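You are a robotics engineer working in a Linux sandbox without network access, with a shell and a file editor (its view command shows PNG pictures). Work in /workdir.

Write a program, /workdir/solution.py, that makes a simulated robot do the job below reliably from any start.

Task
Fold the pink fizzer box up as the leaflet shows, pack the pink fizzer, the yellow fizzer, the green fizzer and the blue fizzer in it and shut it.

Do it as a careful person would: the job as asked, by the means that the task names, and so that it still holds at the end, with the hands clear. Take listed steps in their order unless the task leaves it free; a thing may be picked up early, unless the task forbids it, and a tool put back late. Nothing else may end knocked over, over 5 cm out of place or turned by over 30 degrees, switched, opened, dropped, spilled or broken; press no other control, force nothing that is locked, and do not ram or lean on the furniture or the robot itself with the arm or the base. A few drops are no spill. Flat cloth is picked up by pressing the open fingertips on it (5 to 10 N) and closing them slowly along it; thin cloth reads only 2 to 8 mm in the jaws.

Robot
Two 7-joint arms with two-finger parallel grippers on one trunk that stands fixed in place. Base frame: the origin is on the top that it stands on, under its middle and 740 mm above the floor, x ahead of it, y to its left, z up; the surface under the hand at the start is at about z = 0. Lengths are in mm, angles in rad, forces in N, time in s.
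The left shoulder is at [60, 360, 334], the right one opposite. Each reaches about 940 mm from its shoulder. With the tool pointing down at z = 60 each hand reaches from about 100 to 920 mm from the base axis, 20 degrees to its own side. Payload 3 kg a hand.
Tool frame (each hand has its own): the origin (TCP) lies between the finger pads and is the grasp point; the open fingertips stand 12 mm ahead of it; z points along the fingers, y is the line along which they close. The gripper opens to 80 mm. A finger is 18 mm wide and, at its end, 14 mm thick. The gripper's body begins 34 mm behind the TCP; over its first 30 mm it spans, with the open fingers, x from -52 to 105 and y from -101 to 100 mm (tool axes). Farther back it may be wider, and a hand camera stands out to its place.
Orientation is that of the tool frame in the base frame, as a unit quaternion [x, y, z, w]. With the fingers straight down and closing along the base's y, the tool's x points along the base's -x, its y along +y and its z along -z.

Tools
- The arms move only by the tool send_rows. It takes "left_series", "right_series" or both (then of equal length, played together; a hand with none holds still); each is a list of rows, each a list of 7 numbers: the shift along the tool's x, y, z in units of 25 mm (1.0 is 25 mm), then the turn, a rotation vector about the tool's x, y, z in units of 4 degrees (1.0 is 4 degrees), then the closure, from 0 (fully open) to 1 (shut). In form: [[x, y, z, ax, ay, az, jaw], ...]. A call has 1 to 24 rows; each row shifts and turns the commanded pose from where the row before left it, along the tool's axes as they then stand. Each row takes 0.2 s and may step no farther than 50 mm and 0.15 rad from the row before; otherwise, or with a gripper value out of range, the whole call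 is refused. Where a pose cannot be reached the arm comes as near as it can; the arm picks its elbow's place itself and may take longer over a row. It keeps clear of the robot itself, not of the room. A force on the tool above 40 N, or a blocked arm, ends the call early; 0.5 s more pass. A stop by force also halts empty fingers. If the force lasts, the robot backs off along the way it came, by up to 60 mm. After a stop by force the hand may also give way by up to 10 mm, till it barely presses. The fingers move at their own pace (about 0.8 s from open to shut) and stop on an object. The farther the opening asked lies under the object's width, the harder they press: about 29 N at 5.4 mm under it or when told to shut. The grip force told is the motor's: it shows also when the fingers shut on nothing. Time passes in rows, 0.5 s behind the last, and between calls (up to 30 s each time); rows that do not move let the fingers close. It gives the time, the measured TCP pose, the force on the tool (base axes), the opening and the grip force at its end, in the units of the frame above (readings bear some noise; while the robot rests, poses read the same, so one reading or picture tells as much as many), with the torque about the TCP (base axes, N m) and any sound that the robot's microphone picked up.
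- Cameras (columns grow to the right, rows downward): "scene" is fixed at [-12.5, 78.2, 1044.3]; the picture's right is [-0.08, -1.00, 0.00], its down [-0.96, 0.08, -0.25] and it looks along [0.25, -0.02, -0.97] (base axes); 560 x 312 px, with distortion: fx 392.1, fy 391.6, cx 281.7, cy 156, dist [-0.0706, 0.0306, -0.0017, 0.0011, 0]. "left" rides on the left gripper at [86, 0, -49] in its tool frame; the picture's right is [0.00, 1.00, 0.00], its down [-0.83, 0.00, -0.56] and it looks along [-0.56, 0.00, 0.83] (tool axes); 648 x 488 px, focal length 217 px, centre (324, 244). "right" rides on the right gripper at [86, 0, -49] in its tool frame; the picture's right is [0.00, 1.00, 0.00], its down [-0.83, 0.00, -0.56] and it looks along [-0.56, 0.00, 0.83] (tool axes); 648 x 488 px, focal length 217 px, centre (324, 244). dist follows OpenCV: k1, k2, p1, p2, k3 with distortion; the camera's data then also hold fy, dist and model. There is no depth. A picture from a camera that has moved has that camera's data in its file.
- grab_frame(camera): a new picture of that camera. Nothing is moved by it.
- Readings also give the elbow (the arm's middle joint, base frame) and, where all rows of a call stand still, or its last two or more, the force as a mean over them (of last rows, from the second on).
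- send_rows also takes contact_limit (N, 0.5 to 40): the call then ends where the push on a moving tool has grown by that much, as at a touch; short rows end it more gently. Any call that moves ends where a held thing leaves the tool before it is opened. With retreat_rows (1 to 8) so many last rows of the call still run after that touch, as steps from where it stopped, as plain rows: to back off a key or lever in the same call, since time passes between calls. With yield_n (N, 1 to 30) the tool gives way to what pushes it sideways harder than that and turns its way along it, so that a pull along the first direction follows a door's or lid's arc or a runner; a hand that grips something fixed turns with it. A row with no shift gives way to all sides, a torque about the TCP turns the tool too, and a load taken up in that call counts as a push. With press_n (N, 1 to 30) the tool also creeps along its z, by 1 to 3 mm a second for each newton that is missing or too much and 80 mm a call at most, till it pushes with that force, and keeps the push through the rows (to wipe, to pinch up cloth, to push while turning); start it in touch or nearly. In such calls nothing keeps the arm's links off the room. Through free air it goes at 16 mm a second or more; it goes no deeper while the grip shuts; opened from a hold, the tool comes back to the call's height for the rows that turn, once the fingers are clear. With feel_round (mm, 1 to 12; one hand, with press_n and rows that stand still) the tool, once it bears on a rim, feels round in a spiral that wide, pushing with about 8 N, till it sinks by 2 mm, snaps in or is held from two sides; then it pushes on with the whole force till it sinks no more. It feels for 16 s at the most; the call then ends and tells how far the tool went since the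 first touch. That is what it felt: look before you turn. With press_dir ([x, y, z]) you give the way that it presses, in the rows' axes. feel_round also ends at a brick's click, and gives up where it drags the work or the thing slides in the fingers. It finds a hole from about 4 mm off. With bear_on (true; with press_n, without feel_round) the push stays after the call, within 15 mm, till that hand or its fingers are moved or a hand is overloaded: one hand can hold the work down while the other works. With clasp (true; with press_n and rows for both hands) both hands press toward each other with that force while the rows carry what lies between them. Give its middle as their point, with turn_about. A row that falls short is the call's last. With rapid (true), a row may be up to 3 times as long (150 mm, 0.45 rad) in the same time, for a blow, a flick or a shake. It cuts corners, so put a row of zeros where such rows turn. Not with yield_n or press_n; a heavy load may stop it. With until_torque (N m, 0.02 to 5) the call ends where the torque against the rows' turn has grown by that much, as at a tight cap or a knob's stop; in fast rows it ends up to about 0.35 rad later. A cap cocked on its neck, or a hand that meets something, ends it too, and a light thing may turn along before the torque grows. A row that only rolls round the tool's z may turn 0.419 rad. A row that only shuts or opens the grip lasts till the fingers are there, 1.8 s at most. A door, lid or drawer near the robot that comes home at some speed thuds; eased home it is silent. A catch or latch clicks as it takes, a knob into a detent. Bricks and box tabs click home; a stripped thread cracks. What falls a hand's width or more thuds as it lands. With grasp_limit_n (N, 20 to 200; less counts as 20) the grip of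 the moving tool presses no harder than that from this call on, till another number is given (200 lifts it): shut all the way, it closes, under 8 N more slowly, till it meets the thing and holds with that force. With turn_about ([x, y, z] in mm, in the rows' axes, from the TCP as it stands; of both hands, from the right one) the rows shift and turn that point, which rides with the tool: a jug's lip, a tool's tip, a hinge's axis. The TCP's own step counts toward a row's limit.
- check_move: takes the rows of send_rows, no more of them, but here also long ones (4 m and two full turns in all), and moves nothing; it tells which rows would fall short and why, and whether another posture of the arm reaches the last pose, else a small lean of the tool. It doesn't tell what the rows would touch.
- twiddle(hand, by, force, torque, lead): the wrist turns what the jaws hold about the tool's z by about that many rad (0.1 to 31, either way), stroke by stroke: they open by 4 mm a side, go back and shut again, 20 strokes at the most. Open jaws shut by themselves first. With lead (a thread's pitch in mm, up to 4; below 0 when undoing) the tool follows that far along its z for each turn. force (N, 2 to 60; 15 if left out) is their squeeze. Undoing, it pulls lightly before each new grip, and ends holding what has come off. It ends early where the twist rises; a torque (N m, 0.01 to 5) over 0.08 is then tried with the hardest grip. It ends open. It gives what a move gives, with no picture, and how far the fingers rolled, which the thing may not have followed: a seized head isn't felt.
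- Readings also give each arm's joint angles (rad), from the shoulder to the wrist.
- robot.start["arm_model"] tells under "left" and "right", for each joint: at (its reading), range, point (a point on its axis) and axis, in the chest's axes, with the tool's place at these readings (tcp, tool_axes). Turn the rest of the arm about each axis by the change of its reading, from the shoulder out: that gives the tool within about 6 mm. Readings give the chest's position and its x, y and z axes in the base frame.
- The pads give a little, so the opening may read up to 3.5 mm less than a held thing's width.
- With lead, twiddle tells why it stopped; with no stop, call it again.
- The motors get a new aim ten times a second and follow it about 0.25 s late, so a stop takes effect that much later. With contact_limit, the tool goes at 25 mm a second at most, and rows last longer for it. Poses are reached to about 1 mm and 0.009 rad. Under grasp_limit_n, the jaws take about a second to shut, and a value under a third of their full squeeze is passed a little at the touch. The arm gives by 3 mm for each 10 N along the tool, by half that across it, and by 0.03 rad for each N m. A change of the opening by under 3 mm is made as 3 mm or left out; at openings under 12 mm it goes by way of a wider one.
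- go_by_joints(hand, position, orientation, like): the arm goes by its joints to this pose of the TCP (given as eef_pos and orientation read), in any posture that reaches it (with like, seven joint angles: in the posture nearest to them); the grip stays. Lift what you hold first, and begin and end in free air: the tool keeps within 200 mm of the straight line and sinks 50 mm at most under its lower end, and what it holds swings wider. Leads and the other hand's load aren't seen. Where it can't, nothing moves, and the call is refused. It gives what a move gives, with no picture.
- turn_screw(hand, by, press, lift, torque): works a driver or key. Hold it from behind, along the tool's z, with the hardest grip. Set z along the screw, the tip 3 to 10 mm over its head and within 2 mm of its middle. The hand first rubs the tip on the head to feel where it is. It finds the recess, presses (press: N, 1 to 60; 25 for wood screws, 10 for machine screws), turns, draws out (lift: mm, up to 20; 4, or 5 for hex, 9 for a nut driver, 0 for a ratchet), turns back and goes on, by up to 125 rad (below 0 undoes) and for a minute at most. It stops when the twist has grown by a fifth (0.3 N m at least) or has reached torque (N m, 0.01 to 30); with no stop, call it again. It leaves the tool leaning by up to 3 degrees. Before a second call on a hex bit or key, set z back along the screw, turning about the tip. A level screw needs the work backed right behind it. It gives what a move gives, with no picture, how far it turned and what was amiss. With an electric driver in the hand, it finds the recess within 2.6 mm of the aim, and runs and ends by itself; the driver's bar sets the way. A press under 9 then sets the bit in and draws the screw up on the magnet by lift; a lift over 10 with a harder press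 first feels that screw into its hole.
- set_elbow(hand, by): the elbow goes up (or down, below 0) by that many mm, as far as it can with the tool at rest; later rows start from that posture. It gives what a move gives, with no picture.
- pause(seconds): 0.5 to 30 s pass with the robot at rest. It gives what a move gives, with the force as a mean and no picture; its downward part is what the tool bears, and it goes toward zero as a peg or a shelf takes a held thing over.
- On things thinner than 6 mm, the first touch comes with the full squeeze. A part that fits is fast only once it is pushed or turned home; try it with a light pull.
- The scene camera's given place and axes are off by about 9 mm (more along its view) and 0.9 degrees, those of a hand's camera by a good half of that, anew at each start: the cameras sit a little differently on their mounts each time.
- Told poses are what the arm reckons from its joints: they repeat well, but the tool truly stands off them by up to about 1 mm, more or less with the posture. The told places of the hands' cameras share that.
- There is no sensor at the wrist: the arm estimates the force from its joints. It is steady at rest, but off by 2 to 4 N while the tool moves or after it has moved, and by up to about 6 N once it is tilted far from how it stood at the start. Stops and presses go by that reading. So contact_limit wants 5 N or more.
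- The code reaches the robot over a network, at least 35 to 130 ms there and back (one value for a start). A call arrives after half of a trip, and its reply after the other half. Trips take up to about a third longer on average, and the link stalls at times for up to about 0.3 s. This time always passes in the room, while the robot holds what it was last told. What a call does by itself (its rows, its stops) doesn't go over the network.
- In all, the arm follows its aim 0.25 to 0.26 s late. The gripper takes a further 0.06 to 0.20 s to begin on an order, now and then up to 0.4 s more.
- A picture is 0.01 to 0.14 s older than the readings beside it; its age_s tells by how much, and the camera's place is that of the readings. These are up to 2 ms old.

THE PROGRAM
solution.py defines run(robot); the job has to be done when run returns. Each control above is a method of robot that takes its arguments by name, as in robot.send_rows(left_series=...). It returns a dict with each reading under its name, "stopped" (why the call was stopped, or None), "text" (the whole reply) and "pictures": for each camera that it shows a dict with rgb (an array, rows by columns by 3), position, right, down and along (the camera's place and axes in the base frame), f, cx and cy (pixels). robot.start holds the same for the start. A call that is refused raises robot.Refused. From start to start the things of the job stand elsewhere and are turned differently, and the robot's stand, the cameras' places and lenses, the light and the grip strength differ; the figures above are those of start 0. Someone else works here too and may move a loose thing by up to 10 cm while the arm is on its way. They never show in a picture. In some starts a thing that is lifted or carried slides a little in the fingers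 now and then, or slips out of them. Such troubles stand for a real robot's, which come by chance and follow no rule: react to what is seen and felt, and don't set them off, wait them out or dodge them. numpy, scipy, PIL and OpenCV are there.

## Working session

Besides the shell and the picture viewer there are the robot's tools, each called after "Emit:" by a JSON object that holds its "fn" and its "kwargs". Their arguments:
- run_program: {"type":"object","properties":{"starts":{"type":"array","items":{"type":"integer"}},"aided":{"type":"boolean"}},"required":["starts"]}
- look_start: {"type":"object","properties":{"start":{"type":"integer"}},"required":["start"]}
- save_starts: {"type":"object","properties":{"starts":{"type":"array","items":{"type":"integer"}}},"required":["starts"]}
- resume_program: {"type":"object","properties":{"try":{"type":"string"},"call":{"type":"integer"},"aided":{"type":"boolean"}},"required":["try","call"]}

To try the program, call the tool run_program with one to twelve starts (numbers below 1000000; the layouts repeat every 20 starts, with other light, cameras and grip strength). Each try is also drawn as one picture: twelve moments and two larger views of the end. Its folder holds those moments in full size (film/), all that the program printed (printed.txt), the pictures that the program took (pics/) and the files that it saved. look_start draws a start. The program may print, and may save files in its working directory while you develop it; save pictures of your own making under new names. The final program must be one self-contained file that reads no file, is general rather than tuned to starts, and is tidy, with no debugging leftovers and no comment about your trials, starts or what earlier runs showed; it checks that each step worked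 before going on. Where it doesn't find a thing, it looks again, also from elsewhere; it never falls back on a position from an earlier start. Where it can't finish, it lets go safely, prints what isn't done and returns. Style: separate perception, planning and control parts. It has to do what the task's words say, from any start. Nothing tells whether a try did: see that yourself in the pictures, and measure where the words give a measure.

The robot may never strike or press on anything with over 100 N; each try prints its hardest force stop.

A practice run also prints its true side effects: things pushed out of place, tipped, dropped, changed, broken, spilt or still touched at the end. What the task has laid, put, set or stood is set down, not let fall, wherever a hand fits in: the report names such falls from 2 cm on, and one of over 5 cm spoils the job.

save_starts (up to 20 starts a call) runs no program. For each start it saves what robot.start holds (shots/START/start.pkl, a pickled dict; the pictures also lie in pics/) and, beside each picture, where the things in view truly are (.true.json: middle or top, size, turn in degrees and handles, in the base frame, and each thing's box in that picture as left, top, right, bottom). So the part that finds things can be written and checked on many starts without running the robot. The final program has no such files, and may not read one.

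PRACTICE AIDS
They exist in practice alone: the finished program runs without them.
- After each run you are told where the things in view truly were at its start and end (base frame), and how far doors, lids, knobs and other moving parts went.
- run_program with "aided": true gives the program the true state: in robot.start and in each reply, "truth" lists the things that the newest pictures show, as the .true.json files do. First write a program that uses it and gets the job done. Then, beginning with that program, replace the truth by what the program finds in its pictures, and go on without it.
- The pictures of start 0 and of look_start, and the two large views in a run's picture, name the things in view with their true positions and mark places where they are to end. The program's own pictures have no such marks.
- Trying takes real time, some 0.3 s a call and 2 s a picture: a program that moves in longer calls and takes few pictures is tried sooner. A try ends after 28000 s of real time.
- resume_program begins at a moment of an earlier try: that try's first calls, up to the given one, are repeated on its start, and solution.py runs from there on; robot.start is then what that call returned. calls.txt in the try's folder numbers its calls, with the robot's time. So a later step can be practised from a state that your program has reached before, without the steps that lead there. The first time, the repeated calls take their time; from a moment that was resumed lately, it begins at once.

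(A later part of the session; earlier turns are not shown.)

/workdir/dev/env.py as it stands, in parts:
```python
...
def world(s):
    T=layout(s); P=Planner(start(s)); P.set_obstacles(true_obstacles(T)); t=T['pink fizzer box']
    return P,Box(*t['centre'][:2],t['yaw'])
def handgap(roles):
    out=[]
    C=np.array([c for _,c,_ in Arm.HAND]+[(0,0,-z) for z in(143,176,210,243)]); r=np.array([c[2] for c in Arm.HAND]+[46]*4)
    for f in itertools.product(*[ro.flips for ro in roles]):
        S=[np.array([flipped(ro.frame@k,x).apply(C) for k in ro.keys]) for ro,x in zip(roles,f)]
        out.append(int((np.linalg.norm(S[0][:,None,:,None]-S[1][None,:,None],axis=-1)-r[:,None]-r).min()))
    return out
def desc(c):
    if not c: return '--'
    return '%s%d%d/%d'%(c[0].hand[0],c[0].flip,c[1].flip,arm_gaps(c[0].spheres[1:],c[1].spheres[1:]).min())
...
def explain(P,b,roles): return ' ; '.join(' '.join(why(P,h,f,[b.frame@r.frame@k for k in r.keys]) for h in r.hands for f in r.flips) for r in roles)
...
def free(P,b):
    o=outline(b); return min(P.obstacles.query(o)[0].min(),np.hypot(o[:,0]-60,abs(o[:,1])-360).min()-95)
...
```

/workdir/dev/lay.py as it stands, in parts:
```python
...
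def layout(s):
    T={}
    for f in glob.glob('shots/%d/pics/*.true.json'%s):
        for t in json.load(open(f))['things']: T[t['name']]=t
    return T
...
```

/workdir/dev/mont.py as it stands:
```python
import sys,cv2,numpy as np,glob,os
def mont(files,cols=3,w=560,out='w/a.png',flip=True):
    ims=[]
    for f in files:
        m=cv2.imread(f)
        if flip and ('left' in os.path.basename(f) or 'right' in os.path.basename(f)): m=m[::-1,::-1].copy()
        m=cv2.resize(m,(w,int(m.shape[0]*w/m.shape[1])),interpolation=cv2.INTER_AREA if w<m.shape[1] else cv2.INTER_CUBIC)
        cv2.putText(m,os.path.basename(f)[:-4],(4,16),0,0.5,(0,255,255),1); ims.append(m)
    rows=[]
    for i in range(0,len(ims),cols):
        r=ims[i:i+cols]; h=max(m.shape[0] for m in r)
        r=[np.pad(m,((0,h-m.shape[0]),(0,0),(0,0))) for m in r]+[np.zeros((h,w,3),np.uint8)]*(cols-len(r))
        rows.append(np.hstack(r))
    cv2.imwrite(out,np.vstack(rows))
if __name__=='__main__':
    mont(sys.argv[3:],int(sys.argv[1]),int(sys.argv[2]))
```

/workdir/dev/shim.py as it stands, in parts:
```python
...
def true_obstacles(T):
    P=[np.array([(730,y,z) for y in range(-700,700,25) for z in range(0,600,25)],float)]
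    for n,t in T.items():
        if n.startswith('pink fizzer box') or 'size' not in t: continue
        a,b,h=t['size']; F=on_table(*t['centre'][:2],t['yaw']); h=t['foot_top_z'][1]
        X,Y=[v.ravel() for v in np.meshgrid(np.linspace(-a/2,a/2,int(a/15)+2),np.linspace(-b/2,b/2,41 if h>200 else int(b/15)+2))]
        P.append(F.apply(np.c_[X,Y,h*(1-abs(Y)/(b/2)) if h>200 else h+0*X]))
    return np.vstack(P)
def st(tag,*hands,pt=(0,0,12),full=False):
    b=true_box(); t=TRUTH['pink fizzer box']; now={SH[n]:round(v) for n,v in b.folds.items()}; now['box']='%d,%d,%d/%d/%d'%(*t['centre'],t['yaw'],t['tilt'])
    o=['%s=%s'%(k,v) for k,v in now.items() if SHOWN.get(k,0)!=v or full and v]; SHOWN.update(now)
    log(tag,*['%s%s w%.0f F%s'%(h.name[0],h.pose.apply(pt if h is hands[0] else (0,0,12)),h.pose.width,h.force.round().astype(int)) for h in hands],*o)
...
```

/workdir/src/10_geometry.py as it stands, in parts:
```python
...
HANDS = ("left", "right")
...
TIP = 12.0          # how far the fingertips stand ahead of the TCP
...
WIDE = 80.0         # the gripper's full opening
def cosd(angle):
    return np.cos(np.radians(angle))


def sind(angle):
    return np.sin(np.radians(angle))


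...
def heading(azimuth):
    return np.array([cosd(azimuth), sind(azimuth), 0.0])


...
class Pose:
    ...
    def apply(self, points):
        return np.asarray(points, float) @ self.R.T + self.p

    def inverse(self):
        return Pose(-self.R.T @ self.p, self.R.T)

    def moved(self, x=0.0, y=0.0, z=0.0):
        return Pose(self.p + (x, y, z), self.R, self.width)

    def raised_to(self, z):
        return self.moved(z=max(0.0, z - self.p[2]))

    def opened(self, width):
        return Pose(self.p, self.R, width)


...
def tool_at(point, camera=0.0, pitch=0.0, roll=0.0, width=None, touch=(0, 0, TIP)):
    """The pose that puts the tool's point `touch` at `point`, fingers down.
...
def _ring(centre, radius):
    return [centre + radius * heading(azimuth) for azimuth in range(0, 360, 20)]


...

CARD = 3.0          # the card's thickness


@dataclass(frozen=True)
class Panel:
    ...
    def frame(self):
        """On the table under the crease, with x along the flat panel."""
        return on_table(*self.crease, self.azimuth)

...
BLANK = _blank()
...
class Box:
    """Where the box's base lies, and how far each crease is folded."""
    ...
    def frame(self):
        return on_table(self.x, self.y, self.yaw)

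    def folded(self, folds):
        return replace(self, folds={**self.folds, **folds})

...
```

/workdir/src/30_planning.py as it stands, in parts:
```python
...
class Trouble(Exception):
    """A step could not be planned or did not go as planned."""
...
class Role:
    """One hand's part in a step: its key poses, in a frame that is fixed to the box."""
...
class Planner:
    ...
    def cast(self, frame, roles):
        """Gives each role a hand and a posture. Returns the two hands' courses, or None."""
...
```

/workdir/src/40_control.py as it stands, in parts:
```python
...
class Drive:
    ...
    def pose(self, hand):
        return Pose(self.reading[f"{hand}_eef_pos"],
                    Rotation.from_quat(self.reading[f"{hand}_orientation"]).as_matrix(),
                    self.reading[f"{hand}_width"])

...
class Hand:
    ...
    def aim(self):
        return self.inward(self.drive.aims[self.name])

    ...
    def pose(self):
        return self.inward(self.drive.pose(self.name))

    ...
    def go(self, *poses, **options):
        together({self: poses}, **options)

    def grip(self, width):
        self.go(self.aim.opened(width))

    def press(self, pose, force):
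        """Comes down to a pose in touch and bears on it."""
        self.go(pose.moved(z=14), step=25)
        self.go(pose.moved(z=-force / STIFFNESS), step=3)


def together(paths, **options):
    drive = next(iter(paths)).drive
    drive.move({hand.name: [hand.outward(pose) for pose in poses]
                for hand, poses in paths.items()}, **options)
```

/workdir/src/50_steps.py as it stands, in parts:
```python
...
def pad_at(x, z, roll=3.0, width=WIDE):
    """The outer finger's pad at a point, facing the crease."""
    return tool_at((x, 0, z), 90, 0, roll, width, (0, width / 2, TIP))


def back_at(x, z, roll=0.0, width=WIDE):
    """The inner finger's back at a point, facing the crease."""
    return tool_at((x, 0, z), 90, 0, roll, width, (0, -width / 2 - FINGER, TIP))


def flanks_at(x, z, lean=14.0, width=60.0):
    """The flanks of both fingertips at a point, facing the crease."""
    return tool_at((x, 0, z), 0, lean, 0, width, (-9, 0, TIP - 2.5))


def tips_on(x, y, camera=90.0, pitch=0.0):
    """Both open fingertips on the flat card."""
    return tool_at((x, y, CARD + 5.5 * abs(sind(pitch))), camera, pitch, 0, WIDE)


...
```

Emit:
{"fn": "resume_program", "kwargs": {"try": "055_start13", "call": 49, "aided": true}}

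```text
start 13: the program ran to its end; ended at 128 s after 23 calls; force stops 1, the hardest at 40 N; side effects: none; picture: runs/056_start13/film.png
truly, at the start (base frame, mm): pink fizzer box middle [327.0, -59.0, 2.0], turned 171.0 degrees; pink fizzer middle [332.0, 333.0, 13.0], turned 94.0 degrees; pink fizzer box inside top [327.0, -61.0, 3.0], turned 171.0 degrees; yellow fizzer middle [327.0, 409.0, 13.0], turned 94.0 degrees; green fizzer middle [256.0, 328.0, 13.0], turned 94.0 degrees; blue fizzer middle [251.0, 404.0, 13.0], turned 94.0 degrees; fizzer box leaflet middle [599.0, 249.0, 133.0], turned -88.0 degrees; pink fizzer box left front ear middle [443.0, 22.0, 2.0], turned to -0.0 degrees (shut 90.0, open 0.0); pink fizzer box left side middle [429.0, -75.0, 2.0], turned to 0.0 degrees (shut 90.0, open 0.0); pink fizzer box inner wall middle [349.0, 84.0, 2.0], turned to 0.0 degrees (shut 90.0, open 0.0); pink fizzer box wall top middle [345.0, 60.0, 2.0], turned to -0.0 degrees (shut 90.0, open 0.0); pink fizzer box front wall middle [341.0, 35.0, 2.0], turned to -0.0 degrees (shut 90.0, open 0.0); fizzer tray middle [292.0, 368.0, 6.0], turned 94.0 degrees; pink fizzer box left back ear middle [414.0, -169.0, 2.0], turned to 0.0 degrees (shut 90.0, open 0.0); pink fizzer box right front ear middle [240.0, 53.0, 2.0], turned to -0.0 degrees (shut 90.0, open 0.0); pink fizzer box back wall middle [312.0, -154.0, 2.0], turned to -0.0 degrees (shut 90.0, open 0.0)
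truly, at the end (base frame, mm): pink fizzer box middle [311.0, -169.0, 2.0], turned 170.0 degrees; pink fizzer middle [332.0, 333.0, 13.0], turned 94.0 degrees; pink fizzer box inside top [311.0, -171.0, 3.0], turned 170.0 degrees; green fizzer middle [256.0, 328.0, 13.0], turned 94.0 degrees; pink fizzer box left side middle [400.0, -184.0, 22.0], turned to 67.9 degrees (shut 90.0, open 0.0); pink fizzer box left back ear middle [384.0, -278.0, 21.0], turned to -0.5 degrees (shut 90.0, open 0.0); pink fizzer box left front ear middle [416.0, -88.0, 21.0], turned to -0.3 degrees (shut 90.0, open 0.0); pink fizzer box back wall middle [296.0, -264.0, 2.0], turned to -0.0 degrees (shut 90.0, open 0.0); pink fizzer box inner wall middle [335.0, -26.0, 2.0], turned to -0.0 degrees (shut 90.0, open 0.0); pink fizzer box left lid wing middle [372.0, -371.0, 2.0], turned to 0.2 degrees (shut 90.0, open 0.0); pink fizzer box right side middle [223.0, -155.0, 22.0], turned to 68.0 degrees (shut 90.0, open 0.0); pink fizzer box front wall middle [327.0, -75.0, 2.0], turned to 0.1 degrees (shut 90.0, open 0.0); pink fizzer box right back ear middle [207.0, -248.0, 21.0], turned to -0.1 degrees (shut 90.0, open 0.0); pink fizzer box wall top middle [331.0, -50.0, 2.0], turned to -0.0 degrees (shut 90.0, open 0.0); pink fizzer box lid middle [281.0, -353.0, 2.0], turned to 0.0 degrees (shut 90.0, open 0.0); pink fizzer box right front ear middle [239.0, -58.0, 21.0], turned to -0.1 degrees (shut 90.0, open 0.0)
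truly, parts that move: pink fizzer box left front ear turns from 90 (shut) to 0 (open) degrees: -0 at the start, -0.3 to -0 on the way, -0.3 at the end; pink fizzer box left side turns from 90 (shut) to 0 (open) degrees: 0 at the start, -0.1 to 134.5 on the way, 67.9 at the end; pink fizzer box inner wall turns from 90 (shut) to 0 (open) degrees: 0 at the start, 0 to 0 on the way, -0 at the end; pink fizzer box wall top turns from 90 (shut) to 0 (open) degrees: -0 at the start, -0 to -0 on the way, -0 at the end; pink fizzer box front wall turns from 90 (shut) to 0 (open) degrees: -0 at the start, -0 to 0.1 on the way, 0.1 at the end; pink fizzer box left back ear turns from 90 (shut) to 0 (open) degrees: 0 at the start, -0.5 to 0.1 on the way, -0.5 at the end; pink fizzer box right front ear turns from 90 (shut) to 0 (open) degrees: -0 at the start, -0.1 to 0.1 on the way, -0.1 at the end; pink fizzer box back wall turns from 90 (shut) to 0 (open) degrees: -0 at the start, -0 to 0.3 on the way, -0 at the end
```

```bash
cd /workdir && sh dev/lg
```

```text
look t=80 n=2 Rs=68 box=322,-170,2/170/0
== folding the left side up
   cast [('right', True), ('left', False)]
   gap 68 l m0.68 room 52 r m0.36 room inf
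  push -22 -0.1 r[31.2 -1.5  1.1] w80 F[26  0  3] Rs=80 Ls=1 box=312,-169,3/170/1
  up r[22.  -1.9 26.6] w80 F[17 -3  8] Rs=82 Ls=38 box=311,-169,3/170/1
   HALT stopped in row 3 (left hand): the force on the tool passed its limit at 40 N (the readings
  fold r[-30.    0.6  27.1] w40 F[3 0 1] l[17.4  1.4  2.1] w60 F[7 0 6] Rs=78 Ls=134 box=315,-170,3/170/1
look t=128 n=23 Rs=68 Ls=68 box=311,-169,2/170/0
```

```bash
cd /workdir && cat >> src/50_steps.py <<'E'
class FoldEars:
    """Turns the four ears in. A hand at each end sweeps two while the other holds the blank."""

    title = "turning the ears in"
    ENDS = {"front wall": ("right front ear", "left front ear"),
            "back wall": ("left back ear", "right back ear")}
    HOLD = tips_on(66, 0, 0, 10)

    def done(self, box):
        return all(box.folds[ear] > 48 for ears in self.ENDS.values() for ear in ears)

    @staticmethod
    def sweep(box, ear, sign):
        side = box.folds[BLANK[ear].parent]
        poses = []
        for angle in range(-15, 134, 7):
            upright = side + np.interp(angle, (0, 20, 60, 135), (0, 6, 4, -5))
            root = np.array([-3.3, 81.5 + 38 * cosd(upright), 20])
            behind = CARD / 2 + 9 * abs(sind(angle)) + 17 * abs(cosd(angle)) - 3.5 * sind(angle)
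            point = root + 38 * heading(-angle) + behind * heading(90 - angle)
            poses.append(tool_at(point * (1, sign, 1), 0, 10, 0, 0))
        return poses

    def roles(self, box):
        return [Role(BLANK[wall].frame, [self.HOLD] + [
            pose for ear, sign in zip(ears, (1, -1)) for pose in self.sweep(box, ear, sign)[::21]])
            for wall, ears in self.ENDS.items()]

    def play(self, box, *hands):
        for worker, holder, ears in zip(hands, hands[::-1], self.ENDS.values()):
            sweeps = [self.sweep(box, ear, sign) for ear, sign in zip(ears, (1, -1))
                      if box.folds[ear] < 52]
            if sweeps:
                together({holder: [self.HOLD.raised_to(75)], worker: [sweeps[0][0].raised_to(75)]},
                         step=20)
                holder.press(self.HOLD, 18)
                for sweep in sweeps:
                    worker.go(sweep[0].raised_to(75), *sweep, *sweep[:9:-2], sweep[10].raised_to(75),
                              step=25)
                    st('  ear', worker, holder)  # DEV
                holder.go(self.HOLD.raised_to(75), step=20)


def pinch_at(y, pitch=0.0, width=0.0):
    """Both pads on an upright wall."""
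    return tool_at((0, y, 16), 90, pitch, 0, width)


def take_wall(hand, pinch):
    """Comes down astride a leaning wall and pinches it upright."""
    astride = pinch.moved(x=6).opened(54)
    hand.go(astride.raised_to(75), astride, step=20)
    hand.go(pinch.opened(16), pinch.opened(16))
    hand.grip(0)
    if not 0.5 < hand.pose.width < 6:
        raise Trouble("the wall is not in the fingers")


def leave_wall(hand):
    hand.grip(24)
    hand.go(hand.aim.moved(x=6).opened(54), hand.aim.moved(x=6, z=4).opened(54), step=4)


class RaiseFront:
    """One hand tilts the blank by a side, so that the other gets under the front's edge."""

    title = "raising the front wall"
    STRIP, LIFT = 92.0, 24.0

    def __init__(self, word):
        self.side, self.sign = f"{word} side", 1 if word == "right" else -1

    def done(self, box):
        return box.folds["front wall"] > 14

    def under(self, angle):
        return flanks_at(self.STRIP * cosd(angle) - 8, max(9.5, self.STRIP * sind(angle) - 9),
                         20, 10).moved(y=52 * self.sign)

    def roles(self, box):
        return [Role(BLANK["front wall"].frame, [self.under(0).moved(x=20), self.under(70)]),
                Role(BLANK[self.side].frame, [pinch_at(45 * self.sign, 8 * self.sign)])]

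    def play(self, box, worker, holder):
        pinch = self.roles(box)[1].keys[0]
        take_wall(holder, pinch)
        st('  pinched', holder)  # DEV
        together({holder: [pinch.moved(z=self.LIFT)], worker: [self.under(0).moved(x=22, z=12)]},
                 step=12)
        worker.go(self.under(0).moved(x=18), self.under(0), step=4)
        st('  under', worker, holder)  # DEV
        together({holder: [pinch], worker: [self.under(20)]}, step=4)
        st('  lowered', worker, holder)  # DEV
        worker.go(*[self.under(angle) for angle in range(20, 71, 5)])
        st('  raised', worker, holder)  # DEV
        worker.go(*[self.under(angle).moved(x=10) for angle in range(70, 19, -10)])
        leave_wall(holder)


class RollFront:
    """Stands the front wall up, rolls the inner wall over the ears and pinches its tabs home."""

    title = "rolling the front wall over"
    STRIP = 92.0
    HOLD = tips_on(85, 0, 0, 10)

    def done(self, box):
        return min(box.folds[name] for name in ("front wall", "wall top", "inner wall")) > 70

    def raising(self, angle):
        height = CARD / 2 + self.STRIP * sind(angle)
        return back_at(self.STRIP * cosd(angle) - 2, max(14, height - 10), 20,
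                       np.interp(angle, (45, 85), (0, 44)))

    @staticmethod
    def tipping(angle):
        radius = np.interp(angle, (20, 75), (41, 36))
        return back_at(-radius * sind(angle), 45 + radius * cosd(angle), 20, 44)

    @staticmethod
    def tucking(angle):
        x, roll = -7 - 25 * cosd(angle) - CARD / 2 * sind(angle), np.interp(angle, (0, 60), (15, 0))
        width = (2 - x) / cosd(roll)
        return tool_at((x, 0, 44.5 - 25 * sind(angle)), 90, 0, roll, width, (0, -width / 2, TIP))

    def roles(self, box):
        start = min(box.folds["front wall"], 80)
        return [Role(BLANK["front wall"].frame,
                     [self.raising(start).moved(x=16), self.tucking(0), self.tucking(60)]),
                Role(BLANK["back wall"].frame, [self.HOLD])]

    def play(self, box, worker, holder):
        start = min(box.folds["front wall"], 80)
        holder.press(self.HOLD, 22)
        worker.go(self.raising(start).moved(x=16, z=10), self.raising(start).moved(x=12), step=12)
        worker.go(*[self.raising(angle) for angle in np.arange(start, 100, 4)], step=8)
        st('  raised', worker, holder)  # DEV
        for part in np.array_split(np.arange(20, 76, 5), 2):  # DEV
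            worker.go(*[self.tipping(angle) for angle in part], step=5)
            st('  tip%d' % part[-1], worker)  # DEV
        for part in np.array_split(np.arange(0, 91, 7.5), 4):  # DEV
            worker.go(*[self.tucking(angle) for angle in part], step=3)
            st('  tuck%d' % part[-1], worker)  # DEV
        worker.grip(0)
        st('  shut', worker)  # DEV
        worker.grip(30)
        st('  open', worker)  # DEV


E
cat > dev/t.py <<'E'
from env import *
P,b=world(13)
b=Box(311,-169,170).folded({'left side':68,'right side':68})
S=[FoldEars(),RaiseFront('left'),RaiseFront('right'),RollFront()]
for s in S:
    c=b.folded({'front wall':25}) if s is S[-1] else b
    print(s.title,handgap(s.roles(c)),desc(P.cast(c.frame,s.roles(c))),explain(P,c,s.roles(c)))
E
python3 dev/t.py
```

```text
turning the ears in [19, -29, -29, -20] -- ok6 room@1:s5[-69  19 405] q1@2 ok5 ; ok3 ok5 odd odd
raising the front wall [32, 77, 33, 44] l01/92 ok5 ok7 q7 ok5 ; ok7 ok2 room@1:s5[-48 -17 365] ok2
raising the front wall [77, 32, 44, 33] -- ok4 ok4 q7@1 ok5 ; ok4 ok10 reach reach
rolling the front wall over [74, 19, 74, 19] -- ok4 ok5 odd q2 ; ok4 ok5 odd odd
```

```bash
cd /workdir && python3 - <<'E'
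s=open('src/50_steps.py').read()
a=s.index('class FoldEars'); b=s.index('def pinch_at')
s=s[:a]+'''class FoldEars:
    """Sweeps the two ears of one end in, while the other hand holds the other end down."""

    HOLD = tips_on(66, 0, 0, 10)

    def __init__(self, end):
        self.title = f"turning the {end} ears in"
        self.walls = ("front wall", "back wall")[::1 if end == "front" else -1]
        self.ears = [f"{word} {end} ear" for word in HANDS]

    def done(self, box):
        return all(box.folds[ear] > 48 for ear in self.ears)

    def sweep(self, box, ear):
        sign = np.sign(BLANK[self.walls[0]].frame.inverse().apply(BLANK[ear].frame.p)[1])
        poses = []
        for angle in range(-15, 134, 7):
            side = box.folds[BLANK[ear].parent] + np.interp(angle, (0, 20, 60, 135), (0, 6, 4, -5))
            root = np.array([-3.3, 81.5 + 38 * cosd(side), 20])
            behind = CARD / 2 + 5.5 * abs(sind(angle)) + 17 * abs(cosd(angle))
            point = root + 38 * heading(-angle) + behind * heading(90 - angle)
            poses.append(tool_at(point * (1, sign, 1), 0, 10, 0, 0))
        return poses

    def roles(self, box):
        keys = [pose for ear in self.ears for pose in self.sweep(box, ear)[::21]]
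        return [Role(BLANK[self.walls[0]].frame, keys), Role(BLANK[self.walls[1]].frame, [self.HOLD])]

    def play(self, box, worker, holder):
        holder.press(self.HOLD, 18)
        for ear in self.ears:
            if box.folds[ear] < 52:
                sweep = self.sweep(box, ear)
                worker.go(sweep[0].raised_to(75), *sweep, *sweep[:9:-2], sweep[10].raised_to(75),
                          step=25)
                st('  ear', worker, holder)  # DEV


'''+s[b:]
open('src/50_steps.py','w').write(s)
s=open('dev/env.py').read()
s+='''class W:
    def __init__(s,st,f={}): s.st,s.f=st if isinstance(st,list) else [st],f
    def ok(s,P,b):
        b=b.folded(s.f); return any(P.cast(b.frame,t.roles(b)) for t in s.st)
def fmap(P,b,steps,fds,xs=range(480,239,-30),ys=range(90,-241,-30)):
    from multiprocessing import Pool
    global _cell
    def _cell(a):
        c=replace(b,x=a[0],y=a[2],yaw=a[1]+90)
        return '.' if free(P,c)<12 else '%x'%sum(2**i for i,s in enumerate(steps) if s.ok(P,c))
    with Pool(2) as p:
        for x in xs: print(x,*[''.join(p.map(_cell,[(x,fd,y) for y in ys])) for fd in fds])
'''
open('dev/env.py','w').write(s)
E
cat > dev/t.py <<'E'
from env import *
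P,b=world(13)
b=Box(311,-169,170).folded({'left side':68,'right side':68})
F=FoldAgainstStop
fds=[40,60,80,100,120,140,160]; print(fds)
fmap(P,b,[W(FoldEars('front')),W(FoldEars('back')),W([RaiseFront('left'),RaiseFront('right')]),W(RollFront(),{'front wall':25})],fds,xs=range(450,269,-30))
b=b.folded({'left side':88,'right side':88,'front wall':90,'wall top':90,'inner wall':90,'left front ear':90,'right front ear':90,'left back ear':60,'right back ear':60})
R,L='right lid wing','left lid wing'; print()
fmap(P,b,[W([F(R,L),F(L,R)]),W(F(R,L),{L:70}),W(F(L,R),{R:70}),W(F('lid flap','front wall'))],fds,xs=range(450,269,-30))
E
export OMP_NUM_THREADS=1 OPENBLAS_NUM_THREADS=1; time python3 dev/t.py
```

```text
[40, 60, 80, 100, 120, 140, 160]
450 ........1335 ........1336 ........3377 ........efff .....66eeeff .....5ffffff ............
420 .......17... ......111156 .......cffff ..aaaaaa8abf ....622eeeff cd9111777fff .....ddfffff
390 .......3.... .....0131554 .....aeeee44 00ae66eeeddd ..8446626fdf ...91337ffff .....dddff77
360 ......1..... ......5..... aa222824e844 00cc2666dddd 4ddb773335dd ..9189733fff ....c5557fff
330 ....31...... 22444f...... 00666e444444 0088c2244444 4dcaa73111dd ..9d88ab377f ....45557fff
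300 ..555....... 28ccd....... 044444...... 008888004444 0c88a01100dd ..cc88a35557 ....33223b7f
270 ...4........ 44c5........ 00000....... 000888000000 22ea8880000c .c6400001155 ....1002333.

450 ....7333bbb7 ....7777f577 .....55d9dd9 ......0c8888 .....dd88888 ....00000000 ............
420 ...311199... ....777ff557 .....777fbdd ..aacc88d988 ...ccddc8880 ...ddddd8888 ....00155100
390 ..000008.... ...757bb7557 d5dddff7733d 97ddd9dddd88 .002effd8888 ...ddffff888 ....00577773
360 0000888..... bbfbbbb..... 77fff5577331 bd519d9ddd80 80233fff9888 ..8ddf7fff10 ....8dddffff
330 888088...... 88b999...... 7ffb77173330 dd7779911988 88b005dfd888 ..8ddfffbfb8 ....88ddffff
300 ..888....... 88888....... fffb33...... dbf773111388 88889999f888 ..8d9fffbbbb ....88dfffff
270 ...8........ 8888........ bbb33....... d9d577111310 8888999bbb88 .889fd9d988b ....88ddffff
real	1m24.519s
user	2m31.261s
sys	0m3.115s
```

```bash
cd /workdir && cat dev/lay.py; cat > dev/t.py <<'E'
from env import *
for s in range(20):
    T=layout(s); print(s,[(n,t['centre'],t['size'],t['yaw']) for n,t in T.items() if 'fizzer' not in n])
E
python3 dev/t.py; ls runs/056_start13/pics runs/056_start13/film; python3 dev/mont.py 2 640 $(ls runs/056_start13/pics/*.png | tail -2)
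```

```text
import json,glob,numpy as np
def layout(s):
    T={}
    for f in glob.glob('shots/%d/pics/*.true.json'%s):
        for t in json.load(open(f))['things']: T[t['name']]=t
    return T
if __name__=='__main__':
    import cv2
    half=[(0,-167),(78,-167),(78,-128),(114,-128),(123,-109),(125,-71),(125,71),(123,102),(114,121),(80,122),(112,162),(112,235),(100,249),(77,255),(71,255),(60,290),(0,290)]
    OUT=np.array(half+[(-x,y) for x,y in half[::-1]],float)
    ims=[]
    for s in range(20):
        T=layout(s); m=np.full((230,330,3),255,np.uint8)
        px=lambda P:np.int32(np.c_[175-P[:,1]*.28,205-P[:,0]*.28])
        def rot(a): a=np.radians(a); return np.array([[np.cos(a),-np.sin(a)],[np.sin(a),np.cos(a)]])
        o=[]
        for n,t in T.items():
            if 'size' in t and 'centre' in t:
                P=np.array([[1,1],[1,-1],[-1,-1],[-1,1]])*np.array(t['size'][:2])/2
                if n=='pink fizzer box': cv2.fillPoly(m,[px(OUT@rot(t['yaw']).T+t['centre'][:2])],(200,170,255))
                cv2.polylines(m,[px(P@rot(t['yaw']).T+t['centre'][:2])],True,(0,0,0))
                if not n.endswith('fizzer'): o.append('%s %s %d'%(n[-7:],[int(x) for x in t['centre'][:2]],t['yaw']))
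        for c,r in [((45,360),100),((45,-360),100),((0,0),48)]: cv2.circle(m,tuple(int(v) for v in px(np.array([c],float))[0]),int(r*.28),(255,0,0))
        cv2.putText(m,str(s),(4,16),0,.5,(0,0,255)); m[0]=m[:,0]=128; ims.append(m); print(s,*sorted(o),sep=' | ')
    cv2.imwrite('w/a.png',np.vstack([np.hstack(ims[i:i+4]) for i in range(0,20,4)]))
0 []
1 []
2 []
3 []
4 []
5 []
6 []
7 []
8 []
9 []
10 []
11 []
12 []
13 []
runs/056_start13/film:
00_28s.png
01_34s.png
02_46s.png
03_52s.png
04_66s.png
05_72s.png
06_86s.png
07_93s.png
08_103s.png
09_110s.png
10_125s.png
11_128s.png

runs/056_start13/pics:
064_right.json
064_right.png
065_left.json
065_left.png
066_right.json
066_right.png
093_left.json
093_left.png
094_right.json
094_right.pngTraceback (most recent call last):
  File "/workdir/dev/t.py", line 3, in <module>
    T=layout(s); print(s,[(n,t['centre'],t['size'],t['yaw']) for n,t in T.items() if 'fizzer' not in n])
                                         ~^^^^^^^^
KeyError: 'size'
```

View /workdir/w/a.png

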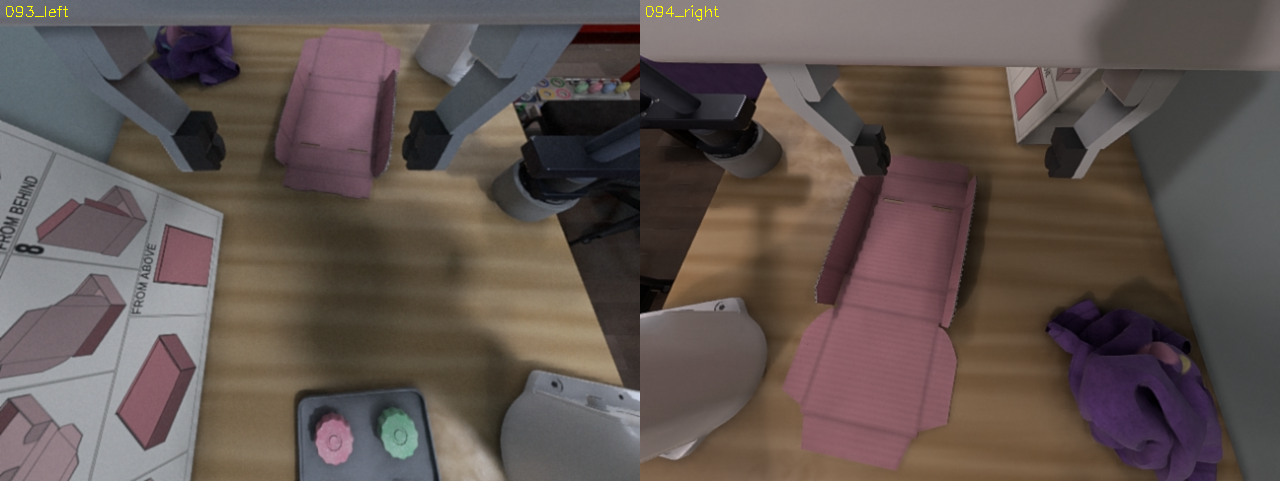

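```bash
cd /workdir && cat >> src/50_steps.py <<'E'
ON_WALL_TOP = tool_at((-3.5, 0, HEIGHT), 0, 40, 0, WIDE, (6.5, 0, TIP))


def lid_point(back_wall, slope, radius):
    """A point on the lid's outside, in the frame of the back wall's crease."""
    wall = BLANK["back wall"].length
    return (wall * cosd(back_wall) + radius * cosd(slope) + CARD / 2 * sind(slope),
            wall * sind(back_wall) + radius * sind(slope) + CARD / 2 * (1 - cosd(slope)))


class RaiseBack:
    """Draws the lid up by its flap, then gets behind it and stands the back wall up."""

    title = "raising the back wall"

    def done(self, box):
        return box.folds["back wall"] > 32

    @staticmethod
    def ridge(angle):
        return lid_point(min(angle, 90), angle + min(14, 0.76 * angle), BLANK["lid"].length)

    def drawing(self, angle):
        x, z = self.ridge(angle)
        return tool_at((x - min(4, angle), 0, z), 90, 0, -0.4 * angle, 0, (0, 0, TIP + 9))

    def pushing(self, angle):
        x, z = self.ridge(angle)
        return back_at(x - 2, max(14, z - 16), 20, np.interp(angle, (25, 70), (0, WIDE)))

    def roles(self, box):
        start = self.drawing(0) if box.folds["back wall"] < 7 else self.pushing(10).moved(x=20)
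        return [Role(BLANK["back wall"].frame, [start, self.drawing(38), self.pushing(6), self.pushing(96)]),
                Role(BLANK["front wall"].frame, [ON_WALL_TOP], (False,))]

    def play(self, box, worker, holder):
        holder.press(ON_WALL_TOP, 22)
        st('  held', holder)  # DEV
        if box.folds["back wall"] < 7:
            take_wall(worker, self.drawing(0))
            st('  pinched', worker)  # DEV
            worker.go(*[self.drawing(angle) for angle in range(0, 39, 2)], step=12)
            st('  drawn', worker, holder)  # DEV
            worker.go(*[self.drawing(angle).moved(x=5) for angle in range(36, 9, -4)], step=15)
            worker.grip(40)
            worker.go(worker.aim.moved(z=40), worker.aim.moved(x=70, z=40), step=20)
        worker.go(self.pushing(6).moved(x=35, z=30), self.pushing(4).moved(x=30), self.pushing(4), step=10)
        st('  behind', worker)  # DEV
        worker.go(*[self.pushing(angle) for angle in range(6, 97, 5)], step=18)
        st('  pushed', worker, holder)  # DEV
        worker.go(*[self.pushing(angle).moved(x=10) for angle in range(90, 29, -10)], step=25)


class Shut:
    """One hand brings the lid down from behind; the other holds the box, then guides the flap in."""

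    title = "shutting the lid"

    def done(self, box):
        return box.folds["back wall"] + box.folds["lid"] > 174 and box.folds["lid flap"] > 70

    @staticmethod
    def pushing(box, slope):
        wall, lid = box.folds["back wall"], box.folds["lid"]
        wall = np.interp(slope, (wall + lid, max(105, wall + lid + 1)), (wall, 90))
        return back_at(*lid_point(wall, slope, np.interp(slope, (90, 150), (122, 90))), 30)

    @staticmethod
    def cupping(gape, squeeze=0.0):
        """One pad behind the back wall, the other finger on the lid."""
        return pad_at(CARD / 2 - squeeze, 36, gape + 6.5)

    @staticmethod
    def guiding(x, z):
        return flanks_at(x, z, 40, 40)

    def roles(self, box):
        slope = min(box.folds["back wall"] + box.folds["lid"], 150)
        return [Role(BLANK["back wall"].frame, [self.pushing(box, slope - 12), self.pushing(box, 135),
                                                self.cupping(24), self.cupping(0)]),
                Role(BLANK["front wall"].frame, [ON_WALL_TOP], (False,))]

    def play(self, box, closer, guide):
        slope = min(box.folds["back wall"] + box.folds["lid"], 150)
        guide.press(ON_WALL_TOP, 20)
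        closer.go(*[self.pushing(box, angle) for angle in np.arange(slope - 12, 116, 6)], step=20)
        st('  over', closer, guide)  # DEV
        for angle in (122, 129, 136, 143):
            closer.go(self.pushing(box, angle), step=5)
            st('  lid%d' % angle, closer)  # DEV
        guide.go(ON_WALL_TOP.moved(z=5), self.guiding(25, 70), step=8)
        for gape in (30, 25, 21):
            closer.go(self.cupping(gape), step=4)
            st('  gape%d' % gape, closer)  # DEV
        together({guide: [self.guiding(5, 74), self.guiding(-18, 67)], closer: [self.cupping(21), self.cupping(21, 3)]}, step=3)
        st('  flap', closer, guide)  # DEV
        together({guide: [self.guiding(-18, 61)], closer: [self.cupping(17, 3)]}, step=2)
        for gape in (13, 9):
            closer.go(self.cupping(gape, 3), step=1.5)
            st('  gape%d' % gape, closer, guide)  # DEV
        guide.go(self.guiding(8, 61), self.guiding(8, 38), self.guiding(-1, 38), step=6)
        for gape in (4, 0, -4):
            closer.go(self.cupping(gape, 5), step=1.5)
            st('  gape%d' % gape, closer, guide)  # DEV
        together({guide: [self.guiding(15, 45)], closer: [self.cupping(4, -8).moved(z=5)]}, step=3)
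        st('  free', closer, guide)  # DEV


E
python3 - <<'E'
s=open('/workdir/src/10_geometry.py').read()
s=s.replace("CARD = 3.0          # the card's thickness\n","CARD = 3.0          # the card's thickness\nHEIGHT = 46.0       # the folded box's height\n")
open('/workdir/src/10_geometry.py','w').write(s)
s=open('/workdir/dev/shim.py').read()
s=s.replace("    return np.vstack(P)\n","    c=(576,-122) if T.get('fizzer tray',{'centre':[0,0]})['centre'][1]>480 else (605,-370)\n    P+=[np.array(_ring((*c,z),r)) for r,z in((105,10),(80,35),(45,50))]\n    return np.vstack(P)\n")
open('/workdir/dev/shim.py','w').write(s)
E
cat > dev/t.py <<'E'
from env import *
P,b=world(13)
F=FoldAgainstStop; R,L='right side','left side'
fds=[70,85,100,115,130,145,160,180]; print(fds); xs=range(420,269,-30)
fmap(P,b,[W(F(R,L)),W(F(L,R)),W(F(R,L),{L:70}),W(F(L,R),{R:70})],fds,xs=xs); print()
b=b.folded({L:68,R:68})
fmap(P,b,[W(FoldEars('front')),W(FoldEars('back')),W([RaiseFront('left'),RaiseFront('right')]),W(RollFront(),{'front wall':25})],fds,xs=xs)
b=b.folded({'left side':88,'right side':88,'front wall':90,'wall top':90,'inner wall':90,'left front ear':90,'right front ear':90,'left back ear':60,'right back ear':60})
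R,L='right lid wing','left lid wing'; print()
fmap(P,b,[W([F(R,L),F(L,R)]),W(F(R,L),{L:70}),W(F(L,R),{R:70}),W(F('lid flap','front wall'))],fds,xs=xs); print()
print(handgap(RaiseBack().roles(b)),handgap(Shut().roles(b.folded({'back wall':43}))))
fmap(P,b,[W(RaiseBack()),W(Shut(),{'back wall':43})],fds,xs=xs)
E
export OMP_NUM_THREADS=1 OPENBLAS_NUM_THREADS=1; time python3 dev/t.py
```

```text
[70, 85, 100, 115, 130, 145, 160, 180]
420 ........fe.. ............ ............ .......008.. .........a.. .......02... .....2...... .......f....
390 .......beeaa .......ffb.. ............ ....00..8... ...........e ......0..2.. .......3.... .......f.f..
360 .....affffaa 00089dfefdfe 000046f..... ..0000...ae. ...000....67 ....4....... .....1...32. ......55000.
330 26779dd..... 0084ddfff7ff 0000efbfffff 882202...... .20000...077 ...500.....5 ....000..000 .0....000...
300 22655....... a005dddff7ff 808004ffffff 80222222f... 7750002..5.1 ..50000..... ....000..... ......000...
270 7501........ 440000...... c0004557fff. 005106727776 55500022.... ..000000.... ....0001.... ......000...

420 ........1044 ..........d. ..aa.aaa.2.. ...6...6e6.. .........6.. c9..1..ef... .....d...... ......dd....
390 .......ecc44 a8aaaaaee0cd 00ae6......d .8c266..6..7 ...91......7 ....8.3..7.. .....d.d.... ......dd.f..
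360 a2666a8ccc44 2222aaae8040 00cc266..... 09db37...dd. .d9937....f7 ...88....... ....c5...ff. ......dffff.
330 0000298..... 044666444444 0088c2244444 008ea2...... .ccc1a...1df ...888.....f ....455..fff .6....ebf...
300 44444....... 000004444400 008888004444 88cce8010... 488c0a8..1.d ..ccd02..... ....332..... ......237...
270 4445........ 000000...... 000888000000 00aa84800004 2acac801.... ..640020.... ....1002.... ......2333..

420 ....555d5571 .....5....88 ..aa.c88.8.. ...a...5000. .........0.. ....5..00... ....00...... .....000..0.
390 777775dd5773 ddddfdd599d9 97ddd......8 .00ae2..8..8 ..557......0 ...8d.b..0.. ....00.0.... .....000.0..
360 7ffdbf750733 55dd57551110 bd519d9..... 003308...88. .dcdf7....08 ...dd....... ....8d...00. ......00000.
330 8ffbbb3..... 77f755511000 dd7779911988 8a0001...... .8ceff...188 ...ddd.....1 ....88d..333 .0....888...
300 8bbbb....... 777771533230 dbf773110088 8888819b9... 888abfd..8.8 ..88ddf..... ....88d..... ......8cc...
270 0bb9........ 3b3331...... d9d577110000 99999119ba88 888999b9.... ..88dffd.... ....88dd.... ......ddff.b

[93, 93] [-2, -2]
420 ....00000002 .....1....33 ..33.333.3.. ...0...2023. .........0.. ....0..00... ....00...... .....000..0.
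390 000000000000 111100002333 00003......3 .00022..0..3 ..000......0 ...00.0..0.. ....00.0.... .....000.0..
360 000001000000 000000000222 0000033..... 000022...33. .00000....00 ...00....... ....00...00. ......00000.
330 0000011..... 000010000000 000000223301 000000...... .00000...000 ...000.....0 ....000..000 .0....000...
300 00001....... 000000000000 000000000000 000000000... 0000000..0.0 ..00000..... ....000..... ......000...
270 0111........ 000000...... 000000000000 000000000000 00000000.... ..000000.... ....0000.... ......0000.0
real	2m1.155s
user	3m29.216s
sys	0m4.826s
```

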